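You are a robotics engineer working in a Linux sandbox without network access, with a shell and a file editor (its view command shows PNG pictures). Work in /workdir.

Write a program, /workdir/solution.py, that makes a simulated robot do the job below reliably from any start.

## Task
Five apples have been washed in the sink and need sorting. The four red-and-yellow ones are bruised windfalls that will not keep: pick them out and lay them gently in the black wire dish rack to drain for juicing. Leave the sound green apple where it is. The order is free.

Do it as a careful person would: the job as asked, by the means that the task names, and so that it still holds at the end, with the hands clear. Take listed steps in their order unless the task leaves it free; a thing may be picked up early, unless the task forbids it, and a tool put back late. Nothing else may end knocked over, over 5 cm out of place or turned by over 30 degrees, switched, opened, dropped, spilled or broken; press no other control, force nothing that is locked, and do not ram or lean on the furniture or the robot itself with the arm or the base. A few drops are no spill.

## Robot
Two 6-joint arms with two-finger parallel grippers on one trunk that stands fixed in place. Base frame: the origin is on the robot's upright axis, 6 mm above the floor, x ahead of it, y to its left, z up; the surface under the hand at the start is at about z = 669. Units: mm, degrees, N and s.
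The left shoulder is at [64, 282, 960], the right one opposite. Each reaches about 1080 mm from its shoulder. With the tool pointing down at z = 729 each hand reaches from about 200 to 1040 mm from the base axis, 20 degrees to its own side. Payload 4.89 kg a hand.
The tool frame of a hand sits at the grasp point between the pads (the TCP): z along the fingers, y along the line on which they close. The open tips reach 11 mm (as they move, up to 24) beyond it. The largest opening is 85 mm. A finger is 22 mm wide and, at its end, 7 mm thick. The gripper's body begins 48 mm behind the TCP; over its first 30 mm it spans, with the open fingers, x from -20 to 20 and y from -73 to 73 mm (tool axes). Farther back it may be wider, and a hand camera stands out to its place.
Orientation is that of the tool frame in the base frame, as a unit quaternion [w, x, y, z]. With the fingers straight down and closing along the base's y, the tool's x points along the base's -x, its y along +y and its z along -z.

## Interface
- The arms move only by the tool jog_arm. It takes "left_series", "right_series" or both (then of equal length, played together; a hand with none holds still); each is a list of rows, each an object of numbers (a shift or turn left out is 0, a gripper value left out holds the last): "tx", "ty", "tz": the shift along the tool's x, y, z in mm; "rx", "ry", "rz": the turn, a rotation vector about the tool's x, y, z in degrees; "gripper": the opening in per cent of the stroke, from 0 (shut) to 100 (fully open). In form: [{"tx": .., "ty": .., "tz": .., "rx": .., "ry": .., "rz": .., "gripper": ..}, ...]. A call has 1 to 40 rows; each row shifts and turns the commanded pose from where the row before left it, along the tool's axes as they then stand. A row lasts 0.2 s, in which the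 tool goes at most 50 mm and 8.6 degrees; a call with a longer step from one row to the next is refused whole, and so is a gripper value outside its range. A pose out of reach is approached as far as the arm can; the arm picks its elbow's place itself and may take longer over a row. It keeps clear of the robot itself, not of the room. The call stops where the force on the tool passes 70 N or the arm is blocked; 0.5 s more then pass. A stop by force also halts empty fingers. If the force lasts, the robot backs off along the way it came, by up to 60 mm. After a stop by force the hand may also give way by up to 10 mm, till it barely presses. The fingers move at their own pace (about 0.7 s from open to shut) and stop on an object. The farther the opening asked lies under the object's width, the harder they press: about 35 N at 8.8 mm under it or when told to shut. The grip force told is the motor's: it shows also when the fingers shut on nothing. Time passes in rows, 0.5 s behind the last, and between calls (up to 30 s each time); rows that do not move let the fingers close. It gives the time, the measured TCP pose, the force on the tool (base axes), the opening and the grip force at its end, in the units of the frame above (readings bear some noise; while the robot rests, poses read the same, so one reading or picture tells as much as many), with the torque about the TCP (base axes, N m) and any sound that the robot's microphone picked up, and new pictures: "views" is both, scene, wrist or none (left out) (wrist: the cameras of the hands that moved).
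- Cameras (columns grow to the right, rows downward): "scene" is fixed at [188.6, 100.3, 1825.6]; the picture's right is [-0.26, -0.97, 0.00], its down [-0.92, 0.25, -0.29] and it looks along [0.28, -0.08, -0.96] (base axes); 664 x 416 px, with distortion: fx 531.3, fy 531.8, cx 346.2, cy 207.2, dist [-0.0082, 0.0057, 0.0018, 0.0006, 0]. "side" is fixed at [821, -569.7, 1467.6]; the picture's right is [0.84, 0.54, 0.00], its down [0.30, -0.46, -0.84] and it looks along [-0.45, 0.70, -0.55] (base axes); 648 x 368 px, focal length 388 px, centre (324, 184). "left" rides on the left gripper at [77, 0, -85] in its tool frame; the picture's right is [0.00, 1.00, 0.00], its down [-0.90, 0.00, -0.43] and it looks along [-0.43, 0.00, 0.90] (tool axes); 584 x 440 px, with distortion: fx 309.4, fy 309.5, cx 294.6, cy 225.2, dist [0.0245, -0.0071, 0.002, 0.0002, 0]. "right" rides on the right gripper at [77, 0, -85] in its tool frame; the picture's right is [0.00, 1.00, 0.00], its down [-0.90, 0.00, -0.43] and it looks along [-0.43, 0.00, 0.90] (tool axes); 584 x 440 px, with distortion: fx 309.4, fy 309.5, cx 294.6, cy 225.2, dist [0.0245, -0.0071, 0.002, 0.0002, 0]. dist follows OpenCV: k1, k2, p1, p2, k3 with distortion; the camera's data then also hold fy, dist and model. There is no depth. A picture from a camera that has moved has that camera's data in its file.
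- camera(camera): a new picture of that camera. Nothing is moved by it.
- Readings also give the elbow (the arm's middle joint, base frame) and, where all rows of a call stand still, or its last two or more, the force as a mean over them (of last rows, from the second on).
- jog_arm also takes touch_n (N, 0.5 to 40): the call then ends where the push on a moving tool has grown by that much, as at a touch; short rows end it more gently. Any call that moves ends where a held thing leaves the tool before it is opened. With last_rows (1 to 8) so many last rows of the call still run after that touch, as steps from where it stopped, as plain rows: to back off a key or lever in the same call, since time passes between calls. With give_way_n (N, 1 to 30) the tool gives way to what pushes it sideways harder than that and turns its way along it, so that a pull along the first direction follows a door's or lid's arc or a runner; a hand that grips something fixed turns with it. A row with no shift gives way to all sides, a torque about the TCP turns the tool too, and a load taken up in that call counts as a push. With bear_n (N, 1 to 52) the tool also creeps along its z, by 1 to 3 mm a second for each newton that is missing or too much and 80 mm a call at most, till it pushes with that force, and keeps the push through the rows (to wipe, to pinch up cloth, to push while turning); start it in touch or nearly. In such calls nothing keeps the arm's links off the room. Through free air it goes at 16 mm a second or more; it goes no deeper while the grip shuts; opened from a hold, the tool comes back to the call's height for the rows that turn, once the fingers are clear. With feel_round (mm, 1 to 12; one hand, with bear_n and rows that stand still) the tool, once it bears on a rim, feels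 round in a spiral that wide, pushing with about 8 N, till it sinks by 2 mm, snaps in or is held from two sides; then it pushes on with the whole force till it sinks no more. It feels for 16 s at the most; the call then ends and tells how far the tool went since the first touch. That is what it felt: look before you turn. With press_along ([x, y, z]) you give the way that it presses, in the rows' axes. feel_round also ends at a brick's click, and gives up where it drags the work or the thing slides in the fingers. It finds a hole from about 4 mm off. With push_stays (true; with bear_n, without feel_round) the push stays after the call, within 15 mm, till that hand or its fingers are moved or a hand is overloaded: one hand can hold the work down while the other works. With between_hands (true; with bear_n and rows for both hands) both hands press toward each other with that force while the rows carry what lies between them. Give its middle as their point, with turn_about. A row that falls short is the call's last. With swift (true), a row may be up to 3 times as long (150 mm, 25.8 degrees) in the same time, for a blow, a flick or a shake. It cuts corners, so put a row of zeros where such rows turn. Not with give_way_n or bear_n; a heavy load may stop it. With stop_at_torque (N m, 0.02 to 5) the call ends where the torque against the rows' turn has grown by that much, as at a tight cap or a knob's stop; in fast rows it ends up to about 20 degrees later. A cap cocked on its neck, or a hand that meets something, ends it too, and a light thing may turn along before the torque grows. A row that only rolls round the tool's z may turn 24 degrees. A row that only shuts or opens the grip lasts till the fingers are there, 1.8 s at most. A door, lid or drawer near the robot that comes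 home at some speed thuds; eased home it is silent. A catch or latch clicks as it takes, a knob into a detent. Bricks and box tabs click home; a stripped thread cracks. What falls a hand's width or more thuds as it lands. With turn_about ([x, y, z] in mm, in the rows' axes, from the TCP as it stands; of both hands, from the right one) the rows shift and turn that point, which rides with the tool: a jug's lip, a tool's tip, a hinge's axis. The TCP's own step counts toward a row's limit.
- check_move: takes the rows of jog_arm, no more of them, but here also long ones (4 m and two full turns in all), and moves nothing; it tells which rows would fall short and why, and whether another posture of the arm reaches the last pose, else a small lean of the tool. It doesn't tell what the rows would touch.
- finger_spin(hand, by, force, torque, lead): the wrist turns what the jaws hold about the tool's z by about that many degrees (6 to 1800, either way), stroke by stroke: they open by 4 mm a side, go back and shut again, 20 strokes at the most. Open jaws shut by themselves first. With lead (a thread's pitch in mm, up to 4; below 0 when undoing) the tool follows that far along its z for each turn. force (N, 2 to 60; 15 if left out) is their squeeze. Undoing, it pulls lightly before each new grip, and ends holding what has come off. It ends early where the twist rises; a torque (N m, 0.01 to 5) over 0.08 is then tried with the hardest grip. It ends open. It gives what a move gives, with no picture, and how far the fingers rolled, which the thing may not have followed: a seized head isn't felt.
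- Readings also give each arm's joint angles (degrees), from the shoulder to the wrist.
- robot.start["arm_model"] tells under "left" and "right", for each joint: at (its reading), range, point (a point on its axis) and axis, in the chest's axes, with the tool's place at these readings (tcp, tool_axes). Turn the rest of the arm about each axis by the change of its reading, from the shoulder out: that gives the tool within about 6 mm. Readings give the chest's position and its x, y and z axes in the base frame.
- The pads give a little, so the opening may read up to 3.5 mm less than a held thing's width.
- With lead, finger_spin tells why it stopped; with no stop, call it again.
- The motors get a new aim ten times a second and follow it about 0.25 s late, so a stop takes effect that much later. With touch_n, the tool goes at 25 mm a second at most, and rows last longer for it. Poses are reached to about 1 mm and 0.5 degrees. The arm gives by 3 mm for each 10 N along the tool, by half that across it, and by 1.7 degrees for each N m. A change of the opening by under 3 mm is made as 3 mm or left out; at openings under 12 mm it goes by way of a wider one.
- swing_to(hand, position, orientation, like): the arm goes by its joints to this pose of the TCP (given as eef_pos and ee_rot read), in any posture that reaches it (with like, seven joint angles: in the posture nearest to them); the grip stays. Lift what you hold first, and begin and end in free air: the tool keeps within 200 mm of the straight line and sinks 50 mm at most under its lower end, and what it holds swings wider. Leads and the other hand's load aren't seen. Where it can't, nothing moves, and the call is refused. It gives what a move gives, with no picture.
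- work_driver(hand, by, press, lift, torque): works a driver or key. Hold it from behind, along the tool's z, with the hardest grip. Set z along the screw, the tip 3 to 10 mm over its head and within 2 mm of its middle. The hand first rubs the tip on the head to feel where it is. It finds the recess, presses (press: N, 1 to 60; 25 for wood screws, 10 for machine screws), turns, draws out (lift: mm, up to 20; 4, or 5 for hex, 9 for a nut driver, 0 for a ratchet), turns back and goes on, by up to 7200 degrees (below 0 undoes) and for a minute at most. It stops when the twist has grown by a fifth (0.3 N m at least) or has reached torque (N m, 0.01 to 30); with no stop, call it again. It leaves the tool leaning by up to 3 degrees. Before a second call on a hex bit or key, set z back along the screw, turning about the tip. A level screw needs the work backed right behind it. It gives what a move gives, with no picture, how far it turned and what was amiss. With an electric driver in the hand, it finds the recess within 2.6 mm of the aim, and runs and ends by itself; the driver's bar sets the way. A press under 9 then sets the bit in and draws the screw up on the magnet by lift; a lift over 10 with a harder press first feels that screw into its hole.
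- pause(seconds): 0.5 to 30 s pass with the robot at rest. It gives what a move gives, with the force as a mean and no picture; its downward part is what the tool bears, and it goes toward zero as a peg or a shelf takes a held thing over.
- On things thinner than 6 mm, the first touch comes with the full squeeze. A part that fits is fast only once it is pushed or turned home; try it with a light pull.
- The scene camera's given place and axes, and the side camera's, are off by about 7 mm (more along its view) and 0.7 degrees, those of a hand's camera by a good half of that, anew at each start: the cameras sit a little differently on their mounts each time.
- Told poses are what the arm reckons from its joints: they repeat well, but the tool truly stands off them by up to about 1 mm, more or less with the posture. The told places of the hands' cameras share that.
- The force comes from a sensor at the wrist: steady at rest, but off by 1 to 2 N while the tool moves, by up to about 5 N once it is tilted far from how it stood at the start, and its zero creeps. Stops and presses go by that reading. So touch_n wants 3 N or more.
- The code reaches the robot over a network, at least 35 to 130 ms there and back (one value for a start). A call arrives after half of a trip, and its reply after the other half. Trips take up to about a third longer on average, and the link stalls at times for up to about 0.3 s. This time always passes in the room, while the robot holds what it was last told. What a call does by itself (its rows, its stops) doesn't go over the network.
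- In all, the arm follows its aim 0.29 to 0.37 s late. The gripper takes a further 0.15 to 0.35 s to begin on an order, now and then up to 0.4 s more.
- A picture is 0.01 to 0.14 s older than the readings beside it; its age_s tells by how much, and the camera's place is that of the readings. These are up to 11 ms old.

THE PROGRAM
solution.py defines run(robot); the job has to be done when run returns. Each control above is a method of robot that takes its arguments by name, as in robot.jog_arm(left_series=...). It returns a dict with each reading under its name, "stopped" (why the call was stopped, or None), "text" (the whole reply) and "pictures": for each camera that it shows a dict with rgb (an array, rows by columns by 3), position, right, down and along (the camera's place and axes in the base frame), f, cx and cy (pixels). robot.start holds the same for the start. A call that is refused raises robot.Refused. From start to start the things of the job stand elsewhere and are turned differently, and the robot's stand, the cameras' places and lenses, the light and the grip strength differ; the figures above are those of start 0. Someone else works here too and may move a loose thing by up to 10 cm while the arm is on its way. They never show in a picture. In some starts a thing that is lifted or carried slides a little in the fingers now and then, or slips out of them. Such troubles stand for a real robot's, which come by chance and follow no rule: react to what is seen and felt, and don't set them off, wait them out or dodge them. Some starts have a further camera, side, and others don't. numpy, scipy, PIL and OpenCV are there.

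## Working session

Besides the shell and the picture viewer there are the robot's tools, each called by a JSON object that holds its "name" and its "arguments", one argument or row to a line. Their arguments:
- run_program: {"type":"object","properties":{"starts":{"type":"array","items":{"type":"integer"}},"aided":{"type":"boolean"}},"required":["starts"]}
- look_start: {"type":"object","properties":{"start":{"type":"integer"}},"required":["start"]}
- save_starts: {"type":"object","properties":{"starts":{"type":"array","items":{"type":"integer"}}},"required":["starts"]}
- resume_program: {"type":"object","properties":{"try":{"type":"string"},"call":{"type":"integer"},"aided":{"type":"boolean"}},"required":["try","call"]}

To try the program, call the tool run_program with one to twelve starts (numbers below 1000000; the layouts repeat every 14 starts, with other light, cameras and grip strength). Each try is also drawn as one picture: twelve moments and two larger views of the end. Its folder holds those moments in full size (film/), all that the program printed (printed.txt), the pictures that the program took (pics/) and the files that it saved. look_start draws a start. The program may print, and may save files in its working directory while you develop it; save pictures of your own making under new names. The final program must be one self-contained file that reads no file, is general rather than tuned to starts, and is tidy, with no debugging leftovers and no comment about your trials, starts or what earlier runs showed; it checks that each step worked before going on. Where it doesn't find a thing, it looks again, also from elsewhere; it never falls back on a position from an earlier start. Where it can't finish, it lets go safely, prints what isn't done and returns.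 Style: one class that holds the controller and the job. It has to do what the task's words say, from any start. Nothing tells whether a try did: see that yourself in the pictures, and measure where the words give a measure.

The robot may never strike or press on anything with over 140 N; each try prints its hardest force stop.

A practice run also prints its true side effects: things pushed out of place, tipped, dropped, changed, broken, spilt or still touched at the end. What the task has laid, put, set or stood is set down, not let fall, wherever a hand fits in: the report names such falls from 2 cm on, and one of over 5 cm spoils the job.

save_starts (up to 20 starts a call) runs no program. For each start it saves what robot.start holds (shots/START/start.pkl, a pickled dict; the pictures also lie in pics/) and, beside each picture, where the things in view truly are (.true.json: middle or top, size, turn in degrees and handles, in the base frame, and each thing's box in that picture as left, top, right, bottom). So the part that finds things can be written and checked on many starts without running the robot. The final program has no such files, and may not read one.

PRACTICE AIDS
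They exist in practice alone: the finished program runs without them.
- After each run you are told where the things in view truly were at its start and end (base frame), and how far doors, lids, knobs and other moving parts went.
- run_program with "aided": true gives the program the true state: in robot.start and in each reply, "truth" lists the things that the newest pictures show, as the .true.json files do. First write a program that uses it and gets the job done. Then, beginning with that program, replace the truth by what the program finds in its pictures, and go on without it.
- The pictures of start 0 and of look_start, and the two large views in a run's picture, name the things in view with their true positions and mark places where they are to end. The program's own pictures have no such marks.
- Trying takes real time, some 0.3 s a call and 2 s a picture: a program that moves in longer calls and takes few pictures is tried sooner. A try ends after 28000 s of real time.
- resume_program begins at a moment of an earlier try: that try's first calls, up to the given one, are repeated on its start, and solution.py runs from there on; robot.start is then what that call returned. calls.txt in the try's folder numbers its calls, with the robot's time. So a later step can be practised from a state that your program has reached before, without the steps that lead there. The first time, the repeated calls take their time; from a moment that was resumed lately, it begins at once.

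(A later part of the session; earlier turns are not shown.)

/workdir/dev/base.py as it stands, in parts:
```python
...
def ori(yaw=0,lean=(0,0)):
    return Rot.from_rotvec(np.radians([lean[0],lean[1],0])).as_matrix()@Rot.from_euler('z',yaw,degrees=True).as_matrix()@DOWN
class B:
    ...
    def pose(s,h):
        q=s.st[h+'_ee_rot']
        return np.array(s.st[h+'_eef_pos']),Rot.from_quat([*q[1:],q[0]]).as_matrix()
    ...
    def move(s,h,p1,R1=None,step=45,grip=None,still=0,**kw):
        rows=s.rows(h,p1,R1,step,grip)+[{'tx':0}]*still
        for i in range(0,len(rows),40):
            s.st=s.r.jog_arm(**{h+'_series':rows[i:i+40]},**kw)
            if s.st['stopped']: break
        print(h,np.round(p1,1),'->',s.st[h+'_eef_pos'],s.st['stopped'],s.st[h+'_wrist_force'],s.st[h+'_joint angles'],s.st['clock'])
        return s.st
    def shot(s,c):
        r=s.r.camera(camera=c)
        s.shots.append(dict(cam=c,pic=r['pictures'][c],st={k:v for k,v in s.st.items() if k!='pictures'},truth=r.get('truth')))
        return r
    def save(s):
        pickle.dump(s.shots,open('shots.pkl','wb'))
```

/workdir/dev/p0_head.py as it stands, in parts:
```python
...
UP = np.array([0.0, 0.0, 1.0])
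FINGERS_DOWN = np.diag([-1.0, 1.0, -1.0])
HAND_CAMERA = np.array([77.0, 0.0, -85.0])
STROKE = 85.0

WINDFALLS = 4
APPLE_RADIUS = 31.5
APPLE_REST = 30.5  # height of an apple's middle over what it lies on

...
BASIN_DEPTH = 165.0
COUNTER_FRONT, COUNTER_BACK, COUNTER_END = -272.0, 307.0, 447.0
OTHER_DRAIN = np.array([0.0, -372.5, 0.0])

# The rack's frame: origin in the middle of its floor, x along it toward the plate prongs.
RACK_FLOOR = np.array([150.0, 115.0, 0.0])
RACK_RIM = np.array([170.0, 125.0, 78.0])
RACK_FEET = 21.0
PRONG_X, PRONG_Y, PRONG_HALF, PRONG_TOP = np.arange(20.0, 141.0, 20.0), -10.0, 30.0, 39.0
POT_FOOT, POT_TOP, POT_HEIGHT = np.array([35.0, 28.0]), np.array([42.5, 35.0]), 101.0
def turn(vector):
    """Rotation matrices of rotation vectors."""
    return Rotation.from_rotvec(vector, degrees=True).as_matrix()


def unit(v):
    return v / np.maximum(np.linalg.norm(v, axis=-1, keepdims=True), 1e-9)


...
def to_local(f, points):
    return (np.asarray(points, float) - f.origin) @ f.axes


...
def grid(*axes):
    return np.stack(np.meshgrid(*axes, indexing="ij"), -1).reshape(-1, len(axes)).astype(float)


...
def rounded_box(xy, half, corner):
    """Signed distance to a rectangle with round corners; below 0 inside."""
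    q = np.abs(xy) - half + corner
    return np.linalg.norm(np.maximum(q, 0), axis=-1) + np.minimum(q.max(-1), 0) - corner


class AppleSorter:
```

View /workdir/dev/m.png

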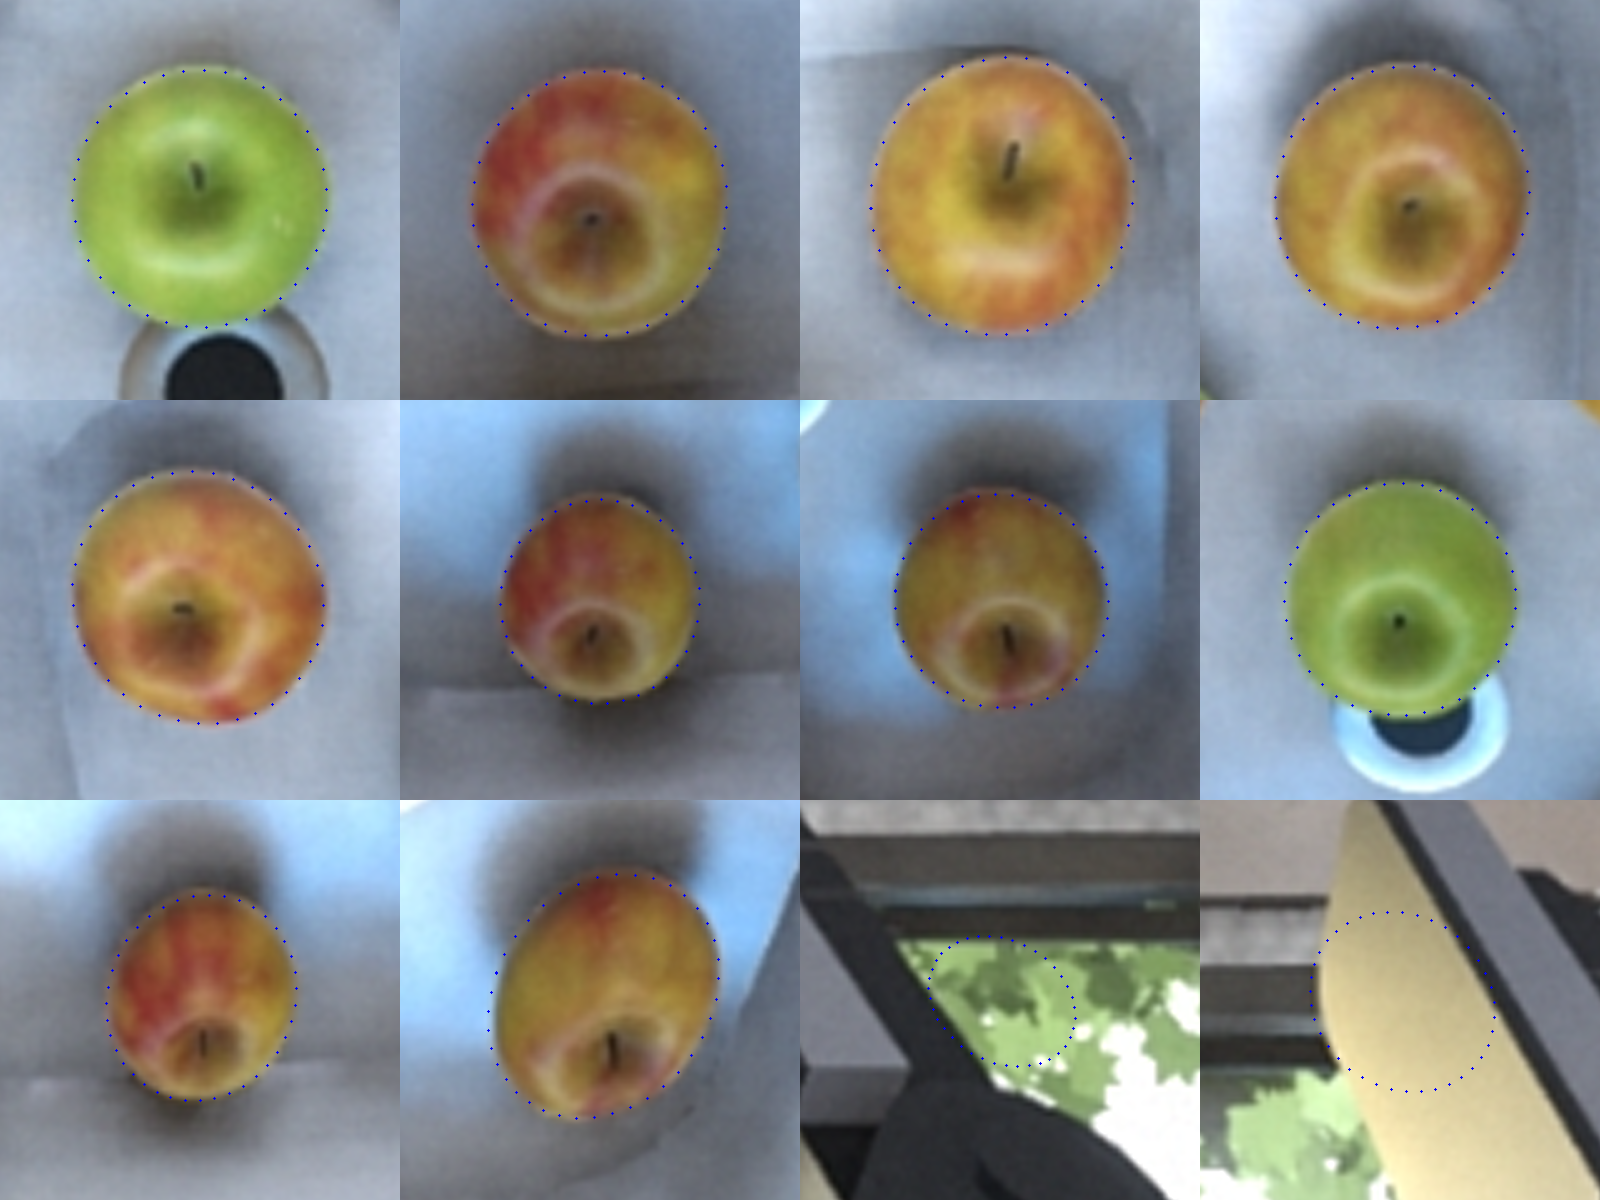

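```bash
cd /workdir/dev; sed -i 's/APPLE_RADIUS = 31.5/APPLE_RADIUS = 33.3/; s/APPLE_REST = 30.5/APPLE_REST = 35.5/' p0_head.py; python3 tsee.py | cut -c1-260
```

```text
== 15 4 zsize 10.2 rack0 [ 4.1  3.9  1.3 -0.8  0.3] 0.57
  rack [ 0.9  0.4  0.5 -0.5  0. ] match [0.73, 0.68, 0.48, 0.36] mount [-3.6 -2.5  0.2  0.   0.  -0.3]
  pot [-1.2  1.9 -0.5] [-47.  61.   0.] 4.5
  apples 5 [array([1. , 0.1, 4.8]), array([ 0.6, -0.2,  5. ]), array([1.2, 0.3, 8.8]), array([1.6, 0.8, 5.7])]
  sink (array([ 264.2, -226.5]), array([3.4, 3.4])) t [0.4 1.1 1.6 0.1 1. ]
   [(10, 100, -14, 52), (1, 100, -20, 51), (1, 100, -21, 48), (8, 91, 4, 44), (248, 63, -14, 48), (664, 46, -58, 52), (487, 41, -18, 31), (438, 40, -13, 33), (632, 40, -21, 46), (12, 100, -17, 52), (1, 100, -20, 50), (21, 96, -16, 43), (1, 96, -22, 43), (6, 95
== 16 5 zsize 10.8 rack0 [ 1.5 -1.  -4.1  0.2  0.7] 0.54
  rack [-0.9  0.1 -1.8 -0.5  0.1] match [0.75, 0.69, 0.49, 0.37] mount [-3.6 -5.6 -0.5 -0.2  0.5  0.7]
  pot [-2.1  1.8 -2.6] [-43.  58.   0.] 12.0
  apples 5 [array([0.1, 0.6, 3.4]), array([-1.8,  0.3,  5.6]), array([-0.3,  0.6,  2.2]), array([-1.4,  0.7,  5.4])]
  sink (array([ 265.3, -225.8]), array([1.1, 1.3])) t [0.4 1.1 1.6 0.1 1. ]
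   [(10, 100, -17, 53), (10, 100, -17, 50), (2, 100, -20, 48), (16, 95, 4, 43), (31, 70, -16, 40), (1300, 50, -12, 39), (7, 100, -17, 52), (4, 100, -19, 48), (6, 100, -22, 43), (26, 98, -16, 42), (0, 95, 4, 42), (567, 66, -15, 34), (1, 100, -17, 55), (4, 100, 
== 17 5 zsize 1.3 rack0 [ 2.1 -2.4 -6.4 -0.   0.7] 0.48
  rack [-0.7  0.6 -0.6  0.4  0.1] match [0.72, 0.67, 0.48, 0.35] mount [-0.7 -3.1 -4.6 -0.3  0.3 -0.4]
  pot [ 1.4  1.3 -0.4] [-44.  58.   0.] 3.0000000000000004
  apples 5 [array([-0.5, -0.8,  4.7]), array([ 0.2, -0.6,  7.2]), array([0. , 0.2, 5.8]), array([ 0.7, -0. ,  5.4])]
  sink (array([ 264.1, -225.7]), array([-4.5, -4.4])) t [0.4 0.8 1.6 0.1 1. ]
   [(1, 100, -19, 51), (3, 100, -14, 50), (4, 93, -14, 48), (19, 91, -15, 45), (9, 90, 5, 42), (452, 51, -47, 49), (492, 50, -54, 51), (1, 100, -16, 51), (5, 100, -19, 51), (10, 100, -16, 47), (9, 98, -15, 45), (3, 86, 4, 43), (1492, 45, -17, 34), (0, 100, -20
== 18 4 zsize 13.0 rack0 [-4.7 -1.   4.4 -0.1  4.7] 0.61
  rack [ 0.3 -0.  -0.4 -0.3  4.9] match [0.72, 0.67, 0.47, 0.37] mount [-1.   2.5  5.9 -0.1  0.2  0.2]
  pot [-0.8  1.9 -1.1] [-45.  52.   0.] 7.499999999999999
  apples 5 [array([-0.3, -0.6,  5.1]), array([1. , 0.6, 7.4]), array([-0.9,  0.5,  4.7]), array([-0.7,  0.1,  4.3])]
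  sink (array([ 264.9, -224.7]), array([-4.9, -4.4])) t [0.4 1.2 1.7 0.1 0.9]
   [(3, 100, -19, 50), (2, 100, -20, 47), (14, 100, 5, 39), (15, 93, -14, 35), (93, 80, -13, 46), (1, 100, -17, 54), (1, 100, -21, 51), (6, 100, -22, 47), (17, 100, -17, 42), (1, 90, 4, 42), (1, 100, -15, 56), (1, 100, -20, 53), (6, 100, -20, 49), (9, 100, -15
== 19 3 zsize 12.6 rack0 [-1.1  0.2  1.   0.2  0.2] 0.52
  rack [ 0.  -0.7  0.5  0.5  0.1] match [0.74, 0.7, 0.46, 0.37] mount [-0.4 -0.4  1.2 -0.2 -0.  -0.2]
  pot [-1.6 -0.3 -0.3] [-43.  60.   0.] 0.0
  apples 5 [array([ 0.2, -0.4,  5.2]), array([ 0.7, -1. ,  5.8]), array([ 0.1, -0.9,  7.6]), array([1.4, 0.3, 7. ])]
  sink (array([ 263.2, -224.4]), array([4.5, 5. ])) t [0.4 1.1 1.5 0.1 1. ]
   [(0, 100, -14, 51), (1, 100, -20, 50), (0, 86, 4, 42), (206, 51, -15, 37), (1110, 46, -11, 38), (438, 45, -16, 40), (3, 100, -15, 51), (0, 100, -19, 49), (17, 98, -16, 43), (7, 98, -22, 47), (4, 98, 4, 41), (646, 56, -16, 41), (3, 100, -15, 54), (1, 100, -1
== 20 4 zsize 16.0 rack0 [-6.8  4.7  5.1  0.1  0.5] 0.59
  rack [-0.3 -0.   1.3 -0.1  0.1] match [0.79, 0.74, 0.49, 0.39] mount [-2.7  1.4  5.3 -0.5 -0.2  0.1]
  pot [-1.5 -1.   0.2] [-44.  61.   0.] 1.5000000000000002
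  apples 5 [array([-0. , -0.5,  5.7]), array([ 0.1, -0.1,  6.6]), array([-0.6, -0.7,  6.9]), array([0.4, 0.4, 5.2])]
  sink (array([ 266.2, -225.3]), array([-1.1, -0.8])) t [0.4 0.8 1.4 0.1 0.9]
   [(3, 100, -20, 51), (8, 100, -17, 48), (20, 98, -16, 53), (9, 98, 4, 43), (1229, 51, -12, 41), (554, 43, -50, 26), (4, 100, -19, 47), (16, 100, -16, 41), (14, 100, -16, 51), (9, 98, -15, 45), (5, 88, 4, 41), (608, 60, -18, 38), (581, 43, -17, 39), (3, 100, 
== 21 4 zsize 13.0 rack0 [ 2.1 -4.5  6.   0.5  0.5] 0.5
  rack [-0.9 -0.3  0.  -0.3  0.2] match [0.79, 0.74, 0.48, 0.38] mount [ 3.  -5.1  5.9 -0.1  0.1  0.5]
  pot [-4.1  0.1  0.2] [-42.  60.   0.] 3.0000000000000004
  apples 5 [array([-0.9, -0.4,  6.4]), array([-0.5,  0.1,  7.5]), array([-0.8,  0. ,  5.8]), array([-0.8, -0.4,  8.1])]
  sink (array([ 263.5, -225.2]), array([-6.2, -6.4])) t [0.4 0.8 1.5 0.1 0.9]
   [(1, 100, -21, 54), (9, 100, -27, 51), (8, 90, 5, 45), (17, 63, -15, 45), (534, 55, -57, 46), (3, 100, -19, 48), (4, 100, -13, 45), (4, 98, 6, 40), (20, 91, -13, 37), (0, 86, -21, 41), (654, 50, -20, 41), (613, 50, -13, 30), (698, 50, -17, 34), (704, 43, -1
== 23 4 zsize 17.5 rack0 [-0.1 -2.1  3.5 -0.   0.6] 0.59
  rack [ 0.3  0.1 -2.1 -0.1  0.2] match [0.84, 0.78, 0.52, 0.41] mount [ 0.1 -1.5  7.2 -0.   0.3  0.2]
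  pot [-2.3  1.1 -2.8] [-43.  59.   0.] 13.500000000000002
  apples 5 [array([0.3, 0. , 3.3]), array([ 0.4, -0.6,  4.3]), array([1.8, 0.2, 3.8]), array([ 1.4, -0.2,  2.5])]
  sink (array([ 262.8, -225. ]), array([6. , 6.6])) t [0.3 1.3 1.5 0.1 0.9]
   [(1, 100, -20, 53), (9, 100, 5, 45), (1, 98, -13, 52), (2, 80, -16, 48), (838, 53, -13, 39), (1039, 50, -45, 54), (7, 100, -17, 52), (2, 100, -19, 52), (4, 98, 3, 44), (17, 98, -16, 47), (8, 98, -23, 48), (3, 100, -17, 54), (2, 100, -20, 55), (0, 100, 3, 47
== 24 4 zsize -0.9 rack0 [-4.   0.3 -0.5 -0.2  0.4] 0.5
  rack [ 0.2  0.2 -2.1 -0.1  0.1] match [0.66, 0.62, 0.45, 0.33] mount [-2.6  0.2  3.  -0.4  0.3 -0. ]
  pot [-2.   2.7 -1.9] [-43.  58.   0.] 4.5
  apples 5 [array([ 0.5, -0.2,  3.3]), array([ 0.5, -0.1,  2.9]), array([0.1, 0.6, 5.7]), array([0.9, 0.9, 3.5])]
  sink (array([ 264.6, -225. ]), array([-5.4, -4.9])) t [0.3 1.1 1.5 0.1 0.8]
   [(4, 100, -14, 53), (3, 100, -18, 51), (0, 100, 3, 45), (18, 76, -15, 42), (6, 100, -18, 52), (3, 100, -17, 49), (6, 100, -22, 46), (11, 96, 3, 44), (1, 96, -15, 53), (444, 40, -15, 34), (0, 100, -16, 56), (5, 100, -19, 54), (2, 100, -16, 52), (2, 100, -21,
== 25 5 zsize 6.6 rack0 [4.5 4.4 0.2 0.4 0.3] 0.56
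  rack [-0.1  0.5 -1.2  0.3  0.1] match [0.75, 0.7, 0.45, 0.41] mount [-3.9 -4.1  0.2  0.1 -0.   0.1]
  pot [-1.9 -0.4 -2. ] [-43.  60.   0.] 1.5000000000000002
  apples 5 [array([1.2, 0.5, 6.6]), array([ 1. , -0.2,  3.6]), array([0.3, 0.2, 5.1]), array([0.6, 1.2, 5.4])]
  sink (array([ 264.4, -225.6]), array([5.4, 5.5])) t [0.4 1.1 1.5 0.1 0.9]
   [(5, 100, -19, 52), (0, 100, -20, 48), (14, 98, -16, 52), (6, 98, 4, 45), (14, 96, -14, 47), (434, 56, -45, 52), (697, 46, -15, 32), (438, 46, -47, 51), (304, 40, -10, 29), (1, 100, -15, 53), (5, 100, -19, 52), (7, 98, -16, 47), (1, 98, -22, 48), (2, 91, 3,
== 26 5 zsize 16.5 rack0 [-1.1 -0.9  2.1 -0.4  0.4] 0.56
  rack [-0.3  1.2 -0.8 -0.2  0.1] match [0.79, 0.73, 0.5, 0.4] mount [ 0.2 -0.9  3.4 -0.2  0.3 -0.1]
  pot [-1.9  0.  -1.6] [-43.  61.   0.] -1.5000000000000002
  apples 5 [array([0. , 1.3, 5.3]), array([-0.5,  1.4,  4.9]), array([0.7, 0.4, 3.8]), array([0.5, 1.2, 2.6])]
  sink (array([ 263.1, -226.3]), array([6.9, 6.8])) t [0.3 1.  1.5 0.1 0.8]
   [(6, 100, -15, 52), (4, 100, -18, 49), (4, 100, -21, 41), (16, 100, -13, 39), (2, 93, 7, 40), (2, 100, -18, 56), (3, 100, -22, 52), (17, 96, -17, 41), (15, 96, -21, 43), (4, 90, 3, 40), (1, 100, -16, 57), (4, 100, -20, 54), (6, 100, -15, 43), (1, 100, -20, 
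== 27 5 zsize 9.3 rack0 [ 0.1 -3.9  1.9  1.5  3.9] 0.45
  rack [-0.9 -0.6 -0.2 -0.5  4. ] match [0.64, 0.59, 0.4, 0.36] mount [ 1.9 -6.3  2.7 -0.1  0.1  0.5]
  pot [-3.4  1.1 -1.3] [-49.  59.   0.] 10.499999999999998
  apples 5 [array([-0.8, -0.6,  5.3]), array([-2.4, -1.8,  5.9]), array([-0.3, -1.8,  6.6]), array([ 0.1, -3.4,  1.6])]
  sink (array([ 267.6, -221.1]), array([6.6, 7.1])) t [0.3 1.2 1.8 0.1 0.8]
   [(0, 100, -15, 53), (0, 100, -19, 51), (1, 100, -16, 48), (7, 100, -13, 42), (5, 96, 4, 43), (970, 61, -55, 42), (826, 58, -37, 33), (4, 100, -16, 56), (6, 100, -20, 54), (5, 100, -19, 50), (2, 100, -20, 43), (2, 98, 2, 45), (1, 100, -16, 57), (3, 100, -19,
```

```bash
cd /workdir/dev; python3 - <<'E'
s=open('p0_head.py').read()
s=s.replace('''STROKE = 85.0
''','''STROKE = 85.0
UPPER_ARM, FOREARM, WRIST_SIDE, WRIST_LINK, TOOL_LENGTH = 425.0, 392.0, 134.0, 100.0, 242.0
''')
s=s.replace('''OTHER_DRAIN = np.array([0.0, -372.5, 0.0])
''','''OTHER_DRAIN = np.array([0.0, -372.5, 0.0])
BASIN_FLOOR, OTHER_FLOOR, BASIN_FLARE = np.array([182.0, 137.0]), np.array([182.0, 155.0]), np.array([21.0, 17.0])
TAP, TAP_WAY = np.array([264.0, -225.0, BASIN_DEPTH]), np.array([-0.98, -0.2, 0.0])
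SPOUT_ARC = np.array([[0, 0], [0, 80], [0, 160], [0, 240], [20, 285], [60, 308], [112, 316], [165, 303],
                      [200, 275], [232, 222]], float)
''')
s=s.replace('''class AppleSorter:''','''def attitude(stance):
    """The tool's axes for a stance: its lean about the base's x and y, and its turn about the upright."""
    stance = np.asarray(stance, float)
    return turn(stance * [1, 1, 0]) @ turn(stance * UP) @ FINGERS_DOWN


class AppleSorter:''')
open('p0_head.py','w').write(s)
E
cat > p2_room.py <<'E'
    # ------------------------------------------------------------------ room for hand and arm

    @staticmethod
    def hand_balls(opening):
        """Balls (x, y, z, radius) in the tool's frame that cover fingers, links, body and camera."""
        y = opening / 2
        tip = np.sqrt(57 ** 2 - (y - 4) ** 2) - 31.5
        half = [(x, y + 6, tip - back, 6.5) for x in (-5.5, 5.5) for back in (5, 16, 27, 38)]
        half += [(x, y + 5, tip - 45, 8) for x in (-12, 12)]
        half += [(x, *joint, 10) for x in (-9, 9) for joint in np.linspace([y + 21, tip - 54], [60, -87], 3)]
        half += [(0, 20, -70, 22), (0, 12, -90, 30), (-48, 8, -91, 13), (-48, 8, -116, 13)]
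        middle = [(85, 0, -102, 22), (55, 0, -120, 14)] + [(0, 0, z, 40) for z in range(-125, -251, -25)]
        return np.r_[half, np.array(half) * [1, -1, 1, 1], middle]

    def arm_shape(self, tcp, axes):
        """For tool poses: the arm's joints in the room, the hand's roll, and whether the arm gets there."""
        wrist = tcp - TOOL_LENGTH * axes[:, :, 2]
        offset = wrist - self.arm_base
        heading = np.arctan2(offset[:, 1], offset[:, 0]) + np.arcsin(
            WRIST_SIDE / np.maximum(np.hypot(offset[:, 0], offset[:, 1]), WRIST_SIDE))
        side = np.c_[-np.sin(heading), np.cos(heading), 0 * heading]
        link = unit(np.cross(axes[:, :, 2], side))
        shoulder = self.arm_base - WRIST_SIDE * side
        knuckle = wrist - WRIST_LINK * link
        span = np.linalg.norm(knuckle - shoulder, axis=1, keepdims=True)
        out = (knuckle - shoulder) / span
        along = np.minimum((span ** 2 + UPPER_ARM ** 2 - FOREARM ** 2) / (2 * span), UPPER_ARM)
        elbow = shoulder + along * out + np.sqrt(UPPER_ARM ** 2 - along ** 2) * np.cross(out, side)
        roll = np.degrees(np.arctan2(-(axes[:, :, 1] * link).sum(1), -(axes[:, :, 0] * link).sum(1)))
        reaches = (span[:, 0] > 160) & (span[:, 0] < UPPER_ARM + FOREARM - 12) & (np.abs(roll) < 160)
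        return SimpleNamespace(wrist=wrist, link=link, knuckle=knuckle, side=side, shoulder=shoulder,
                               elbow=elbow, heading=np.degrees(heading), reaches=reaches)

    def sink_gap(self, points):
        p = to_local(self.sink, points)
        flare = BASIN_FLARE * np.clip(p[..., 2:] / BASIN_DEPTH, 0, 1)
        wall = -np.minimum(rounded_box(p[..., :2], BASIN_FLOOR + flare, 48),
                           rounded_box((p - OTHER_DRAIN)[..., :2], OTHER_FLOOR + flare, 48))
        above = p[..., 2] - BASIN_DEPTH
        return np.where(above > 0, np.hypot(np.maximum(wall, 0), above), np.minimum(wall, p[..., 2]))

    def tap_gap(self, points):
        p = to_local(self.sink, points) - TAP
        flat, gap = np.stack([p @ TAP_WAY, p[..., 2]], -1), np.inf
        for a, way in zip(SPOUT_ARC, np.diff(SPOUT_ARC, axis=0)):
            share = np.clip((flat - a) @ way / (way @ way), 0, 1)
            gap = np.minimum(gap, np.linalg.norm(flat - a - share[..., None] * way, axis=-1))
        return np.hypot(gap, p @ np.cross(UP, TAP_WAY)) - 20

    def rack_gap(self, points, floor=True):
        p = to_local(self.rack, points)
        x, y, z = np.moveaxis(p, -1, 0)
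        half = (RACK_FLOOR + (RACK_RIM - RACK_FLOOR) * np.clip(p[..., 2:] / RACK_RIM[2], 0, 1))[..., :2]
        wall = rounded_box(p[..., :2], half, 10)
        gap = np.hypot(wall, z - np.clip(z, 0, RACK_RIM[2])) - 3
        if floor:
            gap = np.minimum(gap, np.hypot(np.maximum(wall, 0), np.maximum(z, 0)) - 1.5)
        flank = np.stack([np.abs(y - PRONG_Y), z - PRONG_TOP], -1)
        way = np.array([PRONG_HALF, -PRONG_TOP])
        nearest = np.clip(flank @ way / (way @ way), 0, 1)[..., None] * way
        across = np.linalg.norm(flank - nearest, axis=-1) * (flank @ [PRONG_TOP, PRONG_HALF] > 0)
        gap = np.minimum(gap, np.hypot(across, x - np.clip(x, PRONG_X[0], PRONG_X[-1])) - 1.5)
        q = to_local(self.pot, p)
        half = POT_FOOT + (POT_TOP - POT_FOOT) * np.clip(q[..., 2:] / POT_HEIGHT, 0, 1)
        beside = np.maximum(rounded_box(q[..., :2], half, 12), 0)
        return np.minimum(gap, np.hypot(beside, np.maximum(q[..., 2] - POT_HEIGHT, 0)) - 4)

    @staticmethod
    def apple_gap(points, apples):
        gaps = [np.linalg.norm(points - apple, axis=-1) - APPLE_RADIUS - 1 for apple in apples]
        return np.min(gaps, 0) if gaps else np.full(points.shape[:-1], 1e3)

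    def room(self, tcp, axes, opening, apples):
        """For tool poses: the least gap that hand and arm leave to anything; -100 out of reach."""
        tcp = np.broadcast_to(tcp, (len(axes), 3))
        balls = self.hand_balls(opening)
        hand = tcp[:, None] + np.einsum("nij,kj->nki", axes, balls[:, :3])
        arm = self.arm_shape(tcp, axes)
        upper = (arm.elbow - arm.shoulder)[:, None]
        from_shoulder = hand - arm.shoulder[:, None]
        share = np.clip((from_shoulder * upper).sum(-1, keepdims=True) / UPPER_ARM ** 2, 0, 1)
        own = np.linalg.norm(from_shoulder - share * upper, axis=-1) - 85
        gaps = [own, self.sink_gap(hand), self.rack_gap(hand), self.apple_gap(hand, apples)]
        gap = (np.min(gaps, 0) - balls[:, 3]).min(1)
        links = np.stack([arm.wrist - d * arm.link for d in (0, 30, 60, 90, 120)]
                         + [arm.knuckle + d * arm.side for d in (30, 60, 90, 125, 160)]
                         + [arm.knuckle + 130 * arm.side + s * (arm.elbow - arm.knuckle)
                            for s in (0.08, 0.16, 0.24, 0.32)], 1)
        gaps = [self.sink_gap(links), self.rack_gap(links), self.tap_gap(links), self.apple_gap(links, apples)]
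        gap = np.minimum(gap, np.min(gaps, (0, 2)) - 48)
        gap = np.minimum(gap, (self.tap_gap(hand[:, -8:]) - balls[-8:, 3]).min(1))
        return np.where(arm.reaches, gap, -100.0)

E
cat > tplan.py <<'E'
import pickle,time,sys
exec(open('p0_head.py').read()+open('p1_see.py').read()+open('p2_room.py').read())
np.set_printoptions(precision=0,suppress=True,linewidth=200)
for s in (15,16,17,18,19,20,21,23,24,25,26,27):
    D=pickle.load(open(f'scene{s}.pkl','rb'))
    A=AppleSorter();A.__dict__.update(D);A.arm_base=np.array([60,420,960.])
    st=grid(np.arange(-40,41,5),np.arange(-40,41,5),np.arange(-180,180,15));st=st[np.hypot(st[:,0],st[:,1])<=42]
    R=attitude(st);lean=np.hypot(st[:,0],st[:,1])
    print('==',s,to_local(A.sink,A.rack.origin))
    for p,g in D['apples']:
        if g: continue
        out=[];t=time.time()
        for oth in ([q for q,_ in D['apples'] if q is not p],[q for q,g in D['apples'] if g]):
            r=np.min([A.room(p-b*R[:,:,2]+u*UP,R,80,oth) for b,u in((0,0),(25,0),(70,0),(130,0),(130,100),(130,200))],0)
            out.append(np.array([r[lean<=m].max() for m in (0,10,15,20,25,30,35,42)]))
        sc=np.minimum(r,10)-.2*lean
        print(to_local(A.sink,p)[:2],*out,st[sc.argmax()],round(time.time()-t,1))
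E
python3 tplan.py
```

```text
== 15 [-115.  305.  188.]
[-109.  -81.] [10. 12. 12. 12. 12. 12. 12. 12.] [10. 12. 12. 12. 12. 12. 12. 12.] [   0.    0. -120.] 3.0
[ 97. -75.] [10. 18. 18. 18. 18. 18. 18. 18.] [10. 18. 18. 18. 18. 18. 18. 18.] [   0.    0. -120.] 3.3
[-127.    5.] [-34. -22.  -3.  -1.  11.  11.  11.  11.] [-34. -22.  -3.   8.  11.  11.  11.  14.] [ 20.  15. -45.] 3.0
[103.  43.] [-24.  16.  20.  20.  20.  20.  20.  20.] [-24.  16.  20.  20.  20.  20.  20.  20.] [  0.  10. -45.] 3.5
== 16 [-108.  322.  187.]
[-88. -43.] [-6. 18. 20. 20. 20. 20. 20. 20.] [-6. 20. 20. 20. 20. 20. 20. 20.] [   5.    0. -180.] 3.7
[ 14. -84.] [ 8.  8. 15. 15. 15. 15. 15. 15.] [ 8.  8. 15. 15. 15. 15. 15. 15.] [   0.    0. -120.] 3.5
[132. -67.] [ 8. 10. 10. 11. 11. 11. 11. 11.] [ 8. 10. 10. 11. 11. 11. 11. 11.] [  0.  -5. -30.] 3.9
[125.  56.] [-15.   6.   8.   8.   8.   8.   8.   8.] [-15.   6.   8.   8.   8.   8.   8.   8.] [ 15.   0. -30.] 3.9
== 17 [ 18. 302. 187.]
[-113.  -81.] [-26.  -3.   0.   0.   0.   0.   0.   0.] [-26.  -3.   0.   0.   0.   0.   0.   0.] [   5.  -10. -135.] 3.4
[-71.  83.] [-41. -37. -21.  -5.   1.   1.   1.   1.] [-41. -37. -21.  -5.   1.   1.   1.   1.] [ -5. -20.  45.] 3.6
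[ 59. -20.] [-37. -24. -15. -15.   2.   9.   9.   9.] [-37. -24. -15. -15.   2.   9.   9.   9.] [  25.  -10. -135.] 3.4
[68. 64.] [-38. -26. -19. -17. -17. -17. -17.  -8.] [-38. -26. -19. -17. -17. -17. -17.  -8.] [  40.  -10. -180.] 3.3
== 18 [-121.  286.  179.]
[-123.   83.] [-22.  -4.   1.   5.   5.   5.   5.   5.] [-22.  -4.   1.   5.   5.   5.   5.   5.] [ 10.  15. 105.] 3.4
[-110.  -81.] [-17.  -0.   4.   4.   4.   4.   4.   4.] [-17.  -0.   4.   4.   4.   4.   4.   4.] [   5.  -10. -135.] 3.4
[ 40. -80.] [ 8. 14. 16. 16. 16. 16. 16. 16.] [ 8. 14. 16. 16. 16. 16. 16. 16.] [   0.    5. -120.] 3.1
[91. 30.] [-17.  13.  20.  20.  20.  20.  20.  20.] [-17.  13.  20.  20.  20.  20.  20.  20.] [   5.    5. -135.] 3.4
== 19 [-18. 285. 186.]
[-113.   16.] [-35. -26. -18.   1.  10.  17.  17.  17.] [-35. -26. -18.   1.  10.  17.  17.  17.] [ 20.  15. -75.] 3.1
[-40. -80.] [ 6. 11. 11. 11. 11. 11. 11. 11.] [ 6. 11. 11. 11. 11. 11. 11. 11.] [   0.   10. -120.] 3.2
[110.  80.] [-52. -21. -20. -20. -20. -20. -20. -20.] [-52. -21. -20. -20. -20. -20. -20. -20.] [  0.  10. -45.] 3.4
[131. -54.] [-100.  -26.    6.    6.    7.    7.    7.    7.] [-100.  -26.    6.    6.    7.    7.    7.    7.] [ 10. -10. -45.] 3.5
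== 20 [-17. 284. 188.]
[-72. -81.] [6. 8. 8. 8. 8. 8. 8. 8.] [6. 8. 8. 8. 8. 8. 8. 8.] [   0.  -10. -120.] 3.5
[102. -16.] [-33. -33. -21.  -0.   5.   5.   7.   7.] [-33. -33. -21.  -0.   5.   5.   7.   7.] [  25.  -20. -135.] 3.4
[-116.    6.] [-38. -26. -11.   7.  12.  12.  12.  12.] [-38. -26. -11.   9.  12.  12.  12.  12.] [ 20.   5. -45.] 3.5
[98. 77.] [-52. -33. -25. -25. -25. -25. -25. -19.] [-52. -33. -25. -25. -25. -25. -25. -19.] [   5.   10. -165.] 3.9
== 21 [-18. 286. 186.]
[-97. -80.] [ 6. 10. 10. 10. 10. 10. 10. 10.] [ 6. 10. 10. 10. 10. 10. 10. 10.] [  0. -10. -60.] 4.2
[-26.  89.] [-37. -35. -33. -33. -33. -31. -27.  -1.] [-37. -35. -33. -33. -33. -31. -27.  -1.] [ 40. -10.  60.] 4.3
[123.  71.] [-46. -31. -29. -29. -29. -29. -29. -27.] [-46. -31. -29. -29. -29. -29. -29. -27.] [ -5.  10. -60.] 3.5
[ 91. -73.] [-100.   -3.   -3.    7.    7.    7.    7.    7.] [-100.   -3.   -3.    7.    7.    7.    7.    7.] [   5.  -15. -135.] 3.4
== 23 [-17. 285. 187.]
[-84.  82.] [-38. -25. -25. -23. -23. -23. -11.  11.] [-38. -25. -25. -23. -23. -23. -11.  11.] [ 40.   5. -75.] 3.9
[-104.  -80.] [ 9. 11. 11. 11. 11. 11. 11. 11.] [ 9. 11. 11. 11. 11. 11. 11. 11.] [   0.    5. -120.] 3.6
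[75. 69.] [-52. -40. -24. -16. -16. -16.  -6.  13.] [-52. -40. -24. -16. -16. -16.  -6.  16.] [  40.    0. -105.] 3.3
[112. -53.] [-24.  15.  15.  15.  15.  15.  15.  15.] [-24.  15.  15.  15.  15.  15.  15.  15.] [  10.    0. -120.] 3.2
== 24 [-126.  300.  187.]
[-120.   23.] [-47. -29. -14.   6.  12.  13.  13.  13.] [-47. -29. -14.   6.  12.  14.  14.  14.] [ 20.  10. -60.] 3.3
[-108.  -81.] [10. 12. 12. 12. 12. 12. 12. 12.] [10. 12. 12. 12. 12. 12. 12. 12.] [  0.   0. -60.] 3.1
[-7. 87.] [-52. -36. -19. -16. -16. -10.   8.   8.] [-52. -36. -19. -16. -16. -10.   8.   8.] [ 35.   0. -90.] 3.2
[121.  26.] [-22. -18.  -5.   2.   6.   6.   8.  12.] [-22. -18.  -5.   2.   6.   6.   8.  12.] [  30.  -25. -150.] 3.2
== 25 [-41. 334. 186.]
[-120.   79.] [-36. -26. -22. -10.   5.  16.  16.  16.] [-36. -26. -22. -10.   5.  16.  16.  16.] [ 25.  10. -45.] 3.3
[-121.  -81.] [ 6. 10. 15. 15. 15. 15. 15. 15.] [ 6. 10. 15. 15. 15. 15. 15. 15.] [   0.    5. -120.] 3.8
[63. 24.] [-35. -11.   9.  17.  20.  20.  20.  20.] [-35. -11.   9.  17.  20.  20.  20.  20.] [  15.    5. -135.] 3.6
[100. -76.] [16. 20. 20. 20. 20. 20. 20. 20.] [16. 20. 20. 20. 20. 20. 20. 20.] [   0.    0. -120.] 3.4
== 26 [-18. 286. 187.]
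[-117.   53.] [-38. -27. -23. -20. -11.   3.   8.   8.] [-38. -27. -23. -20. -11.   8.  13.  17.] [ 30.  15. -75.] 3.2
[-91. -43.] [-26.  19.  20.  20.  20.  20.  20.  20.] [-26.  19.  20.  20.  20.  20.  20.  20.] [  10.    0. -180.] 3.4
[114.  59.] [-43. -24. -21. -20. -14.  -6.   4.   4.] [-43. -24. -21. -20. -14.  -6.   4.  15.] [  40.   -5. -105.] 3.3
[106. -33.] [-39.  -1.  13.  15.  15.  15.  15.  15.] [-39.  -1.  13.  15.  15.  15.  15.  15.] [ 10.  10. -45.] 3.2
== 27 [-172.  323.  177.]
[-106.   80.] [-40. -28. -23. -21. -16.  -5.   8.   9.] [-40. -28. -23. -21. -16.  -5.   8.  16.] [ 30.  20. -75.] 3.3
[-107.  -80.] [ 1. 10. 10. 12. 12. 12. 12. 12.] [ 1. 10. 10. 12. 12. 12. 12. 12.] [  0.  10. -45.] 3.2
[-8. 85.] [-39. -20.  -4.  12.  12.  12.  12.  12.] [-39. -20.  -4.  15.  16.  19.  19.  19.] [10. 15. 90.] 3.8
[119. -23.] [18. 18. 18. 18. 18. 18. 18. 18.] [18. 18. 18. 18. 18. 18. 18. 18.] [  0.   0. -30.] 3.4
```

```bash
cd /workdir/dev; python3 - <<'E'
s=open('p2_room.py').read()
s=s.replace('''    def arm_shape(self, tcp, axes):''','''    @staticmethod
    def arm_shape(arm, tcp, axes):''')
s=s.replace('''        offset = wrist - self.arm_base
        heading = np.arctan2(offset[:, 1], offset[:, 0]) + np.arcsin(''','''        offset = wrist - arm.base
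        heading = np.arctan2(offset[:, 1], offset[:, 0]) + arm.sign * np.arcsin(''')
s=s.replace('''        side = np.c_[-np.sin(heading), np.cos(heading), 0 * heading]
        link = unit(np.cross(axes[:, :, 2], side))
        shoulder = self.arm_base - WRIST_SIDE * side''','''        left = np.c_[-np.sin(heading), np.cos(heading), 0 * heading]
        side, link = arm.sign * left, unit(np.cross(axes[:, :, 2], left))
        shoulder = arm.base - WRIST_SIDE * side''')
s=s.replace('np.cross(out, side)','np.cross(out, left)')
s=s.replace('def room(self, tcp','def room(self, arm, tcp').replace('arm = self.arm_shape(tcp, axes)','arm = self.arm_shape(arm, tcp, axes)')
open('p2_room.py','w').write(s)
E
cat > tplan.py <<'E'
import pickle,time,sys
exec(open('p0_head.py').read()+open('p1_see.py').read()+open('p2_room.py').read())
np.set_printoptions(precision=0,suppress=True,linewidth=200)
arms=[SimpleNamespace(base=np.array([60,420*s,960.]),sign=s) for s in (1,-1)]
for s in (15,16,17,18,19,20,21,23,24,25,26,27):
    D=pickle.load(open(f'scene{s}.pkl','rb'))
    A=AppleSorter();A.__dict__.update(D)
    st=grid(np.arange(-30,31,5),np.arange(-30,31,5),np.arange(-180,180,15));st=st[np.hypot(st[:,0],st[:,1])<=32]
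    R=attitude(st);lean=np.hypot(st[:,0],st[:,1])
    print('==',s,to_local(A.sink,A.rack.origin))
    for p,g in D['apples']:
        if g: continue
        out=[];t=time.time()
        for arm in arms:
            oth=[q for q,_ in D['apples'] if q is not p]
            r=np.min([A.room(arm,p-b*R[:,:,2]+u*UP,R,80,oth) for b,u in((0,0),(25,0),(70,0),(130,0))],0)
            out.append(np.array([r[lean<=m].max() for m in (0,10,15,20,25,32)]))
            sc=np.minimum(r,12)-.2*lean;out.append(st[sc.argmax()])
        print(to_local(A.sink,p)[:2],*out)
E
python3 tplan.py
```

```text
== 15 [-115.  305.  188.]
[-109.  -81.] [10. 12. 12. 12. 12. 12.] [   0.   -5. -120.] [11. 16. 16. 16. 16. 16.] [   0.    0. -120.]
[ 97. -75.] [10. 18. 18. 18. 18. 18.] [   0.    5. -120.] [-47.   7.  21.  21.  21.  21.] [ -10.   -5. -135.]
[-127.    5.] [-34. -22.  -3.  -1.  11.  11.] [ 20.  15. -45.] [14. 18. 18. 18. 18. 18.] [  0.   0. 150.]
[103.  43.] [-24.  16.  20.  20.  20.  20.] [  0.  10. -45.] [26. 26. 26. 26. 26. 26.] [   0.    0. -120.]
== 16 [-108.  322.  187.]
[-88. -43.] [-6. 18. 20. 20. 20. 20.] [   5.    0. -180.] [21. 21. 21. 21. 21. 21.] [   0.    0. -135.]
[ 14. -84.] [ 8.  8. 15. 15. 15. 15.] [  -5.   10. -120.] [ 8. 20. 21. 21. 21. 21.] [  -5.    0. -120.]
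[132. -67.] [ 8. 10. 10. 11. 11. 11.] [  0.  -5. -30.] [-40.   8.  17.  17.  17.  17.] [-10.  -5. -30.]
[125.  56.] [-15.   6.   8.   8.   8.   8.] [ 15.   0. -30.] [14. 19. 19. 19. 19. 19.] [  0.   0. -30.]
== 17 [ 18. 302. 187.]
[-113.  -81.] [-26.  -3.   0.   0.   0.   0.] [   5.  -10. -135.] [10. 14. 17. 17. 17. 17.] [ -5.   0. -60.]
[-71.  83.] [-41. -37. -21.  -5.   1.   1.] [ -5. -20.  45.] [-10.  18.  22.  22.  22.  22.] [  5.  -5. 120.]
[ 59. -20.] [-37. -24. -15.   4.  11.  11.] [ 25.   0. -60.] [ 0. 18. 18. 18. 18. 18.] [  -5.    0. -135.]
[68. 64.] [-38. -26. -19. -17. -16. -16.] [  10.   15. -180.] [13. 21. 21. 21. 21. 21.] [ 0.  0. 45.]
== 18 [-121.  286.  179.]
[-123.   83.] [-22.  -4.   1.   5.   5.   5.] [ 10.  15. 105.] [-3.  9. 12. 13. 15. 15.] [ 15.   0. 135.]
[-110.  -81.] [-17.  -0.   4.   4.   4.   4.] [   5.  -10. -135.] [10. 16. 17. 19. 19. 19.] [  -5.    0. -135.]
[ 40. -80.] [ 8. 14. 16. 16. 16. 16.] [  0.   5. -60.] [-8. 17. 21. 21. 21. 21.] [  0.  -5. -60.]
[91. 30.] [-17.  13.  20.  20.  20.  20.] [   0.   10. -135.] [21. 21. 21. 21. 21. 21.] [   0.    0. -135.]
== 19 [-18. 285. 186.]
[-113.   16.] [-35. -26. -18.   1.  10.  17.] [ 25.  10. -75.] [20. 20. 20. 20. 20. 20.] [   0.    0. -180.]
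[-40. -80.] [ 6. 11. 11. 11. 11. 11.] [   0.   10. -120.] [13. 19. 19. 19. 19. 19.] [   0.    0. -120.]
[110.  80.] [-52. -21. -20. -18. -16. -16.] [  5.  20. -45.] [13. 17. 21. 21. 21. 21.] [ 0.  0. 60.]
[131. -54.] [-22.  11.  11.  11.  11.  11.] [ 10.   0. -30.] [-27.   8.  17.  19.  19.  19.] [-10.  -5. -15.]
== 20 [-17. 284. 188.]
[-72. -81.] [6. 8. 8. 8. 8. 8.] [   0.  -10. -120.] [11. 21. 21. 21. 21. 21.] [  0.   0. -60.]
[102. -16.] [-33. -17.   3.   3.  12.  12.] [  20.   -5. -120.] [ 5. 20. 20. 20. 20. 20.] [  -5.    0. -135.]
[-116.    6.] [-38. -26. -11.   7.  12.  12.] [ 20.  10. -45.] [21. 21. 21. 21. 21. 21.] [   0.    0. -180.]
[98. 77.] [-52. -33. -19. -18. -18. -18.] [  10.   15. -135.] [15. 23. 23. 23. 23. 23.] [ 0.  0. 60.]
== 21 [-18. 286. 186.]
[-97. -80.] [ 6. 10. 10. 10. 10. 10.] [  0. -10. -60.] [12. 20. 20. 20. 20. 20.] [  0.   0. -60.]
[-26.  89.] [-37. -35. -33. -33. -33. -25.] [  30.   10. -165.] [ 3. 18. 21. 21. 21. 21.] [10.  0. 60.]
[123.  71.] [-46. -23. -20. -20. -20. -20.] [   5.   10. -120.] [10. 15. 18. 18. 18. 18.] [ 5.  0. 30.]
[ 91. -73.] [-4. 10. 10. 10. 10. 10.] [   5.   -5. -135.] [-36.  12.  20.  20.  20.  20.] [ -10.    0. -135.]
== 23 [-17. 285. 187.]
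[-84.  82.] [-38. -25. -25. -23. -23. -19.] [  30.   10. -180.] [10. 21. 21. 21. 21. 21.] [ 5.  0. 75.]
[-104.  -80.] [ 9. 11. 11. 11. 11. 11.] [   0.    5. -120.] [12. 18. 19. 19. 20. 20.] [   0.    0. -120.]
[75. 69.] [-52. -40. -24. -16. -16. -15.] [  10.   15. -180.] [22. 22. 22. 22. 22. 22.] [ 0.  0. 45.]
[112. -53.] [-24.  15.  15.  15.  15.  15.] [  10.    0. -120.] [-31.  14.  19.  19.  19.  19.] [-10.   0. -45.]
== 24 [-126.  300.  187.]
[-120.   23.] [-47. -29. -14.   6.  12.  13.] [ 20.  15. -45.] [18. 20. 20. 20. 20. 20.] [   0.    0. -180.]
[-108.  -81.] [10. 12. 12. 12. 12. 12.] [  0.   5. -60.] [10. 18. 18. 19. 19. 19.] [  -5.    0. -135.]
[-7. 87.] [-52. -36. -19. -16. -16.  -4.] [  30.   10. -165.] [ 5. 19. 23. 23. 23. 23.] [ 5. -5. 60.]
[121.  26.] [-22.   0.  10.  10.  11.  13.] [ 15.   0. -45.] [18. 21. 21. 21. 21. 21.] [  0.   0. -45.]
== 25 [-41. 334. 186.]
[-120.   79.] [-36. -26. -22. -10.   5.  16.] [ 25.  10. -45.] [ 9. 12. 15. 17. 19. 19.] [  5.   5. 135.]
[-121.  -81.] [ 6. 10. 15. 15. 15. 15.] [  -5.   10. -120.] [ 6. 10. 15. 15. 16. 16.] [  -5.   10. -120.]
[63. 24.] [-35. -11.   9.  17.  21.  21.] [  15.    5. -105.] [22. 22. 22. 22. 22. 22.] [   0.    0. -180.]
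[100. -76.] [16. 20. 20. 20. 20. 20.] [   0.    0. -120.] [-40.   9.  20.  20.  20.  20.] [ -10.   -5. -120.]
== 26 [-18. 286. 187.]
[-117.   53.] [-38. -27. -23. -20. -11.   8.] [ 30.  10. -45.] [21. 21. 21. 21. 21. 21.] [   0.    0. -180.]
[-91. -43.] [-26.  19.  20.  20.  20.  20.] [  10.    0. -180.] [21. 21. 21. 21. 21. 21.] [   0.    0. -180.]
[114.  59.] [-43. -24. -21. -20. -14.  -3.] [  30.   10. -120.] [21. 21. 21. 21. 21. 21.] [  0.   0. -30.]
[106. -33.] [-39.  -1.  13.  15.  15.  15.] [ 15.   0. -75.] [-14.  19.  19.  19.  19.  19.] [ -5.   0. -60.]
== 27 [-172.  323.  177.]
[-106.   80.] [-40. -28. -23. -21. -16.   0.] [  10.   30. -180.] [10. 15. 17. 17. 17. 17.] [ 5.  0. 60.]
[-107.  -80.] [ 1. 10. 10. 12. 12. 12.] [  -5.   15. -120.] [11. 17. 19. 20. 20. 20.] [   0.    0. -120.]
[-8. 85.] [-39. -20.  -4.  12.  12.  12.] [ 10.  15. 120.] [ 7. 15. 16. 16. 16. 16.] [ 5.  0. 75.]
[119. -23.] [18. 18. 18. 18. 18. 18.] [  0.   0. -30.] [-2. 16. 16. 16. 16. 16.] [ -5.   0. -30.]
```

```bash
cd /workdir; cp dev/base.py solution.py; cat >> solution.py <<'E'
def run(robot):
    b=B(robot);h='right'
    def show(tag):
        r=robot.pause(seconds=1);b.st=r
        print('  ',tag,r[h+'_eef_pos'],r[h+'_mean force'],r[h+'_grip_width'],r[h+'_grip_force'])
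    def tr(c):
        r=b.shot(c);print([(t['name'][:4],t.get('centre'),t.get('tilt')) for t in r['truth'] if 'apple' in t['name'] or 'rack' in t['name']])
    b.move('left',[280,620,1260])
    Rk=Rot.from_euler('z',174,degrees=True).as_matrix();O=np.array([559,122,853.])
    for p,yaw,slot,py,ln in [([529,-73,701],60,[90,-70,0],-6,(0,0)),([675,-106,701],30,[90,60,0],-6,(-20,0))]:
        p=np.array(p,float)
        b.move(h,p+[-30,-40,330],ori(yaw,(10,0)),grip=95)
        b.move(h,p+[0,-23,128],still=2);b.shot(h)
        b.move(h,p+[0,-10,55],step=15,still=2);b.shot(h)
        b.move(h,p,step=5,touch_n=5);b.shot(h);show('at')
        for g in (78,72):
            b.st=robot.jog_arm(right_series=[{'gripper':g}]);show(g)
        print(b.st['text'])
        b.shot(h)
        b.move(h,p+[0,-23,128],step=20);show('lift');tr(h)
        b.move(h,p+[-30,-40,330])
        s=O+Rk@slot
        b.move(h,s+[0,0,170],ori(py,ln),still=2);show('over');tr(h)
        b.move(h,s+[0,0,48],step=5,touch_n=4);show('low');tr(h)
        b.move(h,s+[0,0,20],step=.8,touch_n=3);print(b.st['text']);show('touch');tr(h)
        b.st=robot.jog_arm(right_series=[{'gripper':90}]);show('open');tr(h)
        q,R=b.pose(h)
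        b.move(h,q-R[:,2]*50,step=10);b.move(h,s+[0,0,200],still=2);tr(h)
    c=np.array([546.2,-163.7,665]);Rs=Rot.from_euler('z',-6.4,degrees=True).as_matrix()
    b.move(h,c+[0,0,350],ori(-6.4),grip=0)
    for a,d,ln in [([-60,80,12],[0,70,0],35),([-60,80,50],[0,70,0],35),([-60,80,100],[0,80,0],35),([-60,80,150],[0,80,0],35)]:
        R=Rs@ori(0,(ln,0))
        b.move(h,c+Rs@a+[0,0,20]+[0,0,max(0,100-a[2])],R)
        b.move(h,c+Rs@a+[0,0,20],R,step=5,touch_n=4)
        b.move(h,c+Rs@(np.array(a)+d)+[0,0,20],R,step=2,touch_n=4);show('wall')
        q,R=b.pose(h);print('tip in sink',(q+R[:,2]*24+R[:,1]*7-c)@Rs)
        b.move(h,c+Rs@a+[0,0,20],R,step=20)
    b.save()
E
```

```text
(no output)
```

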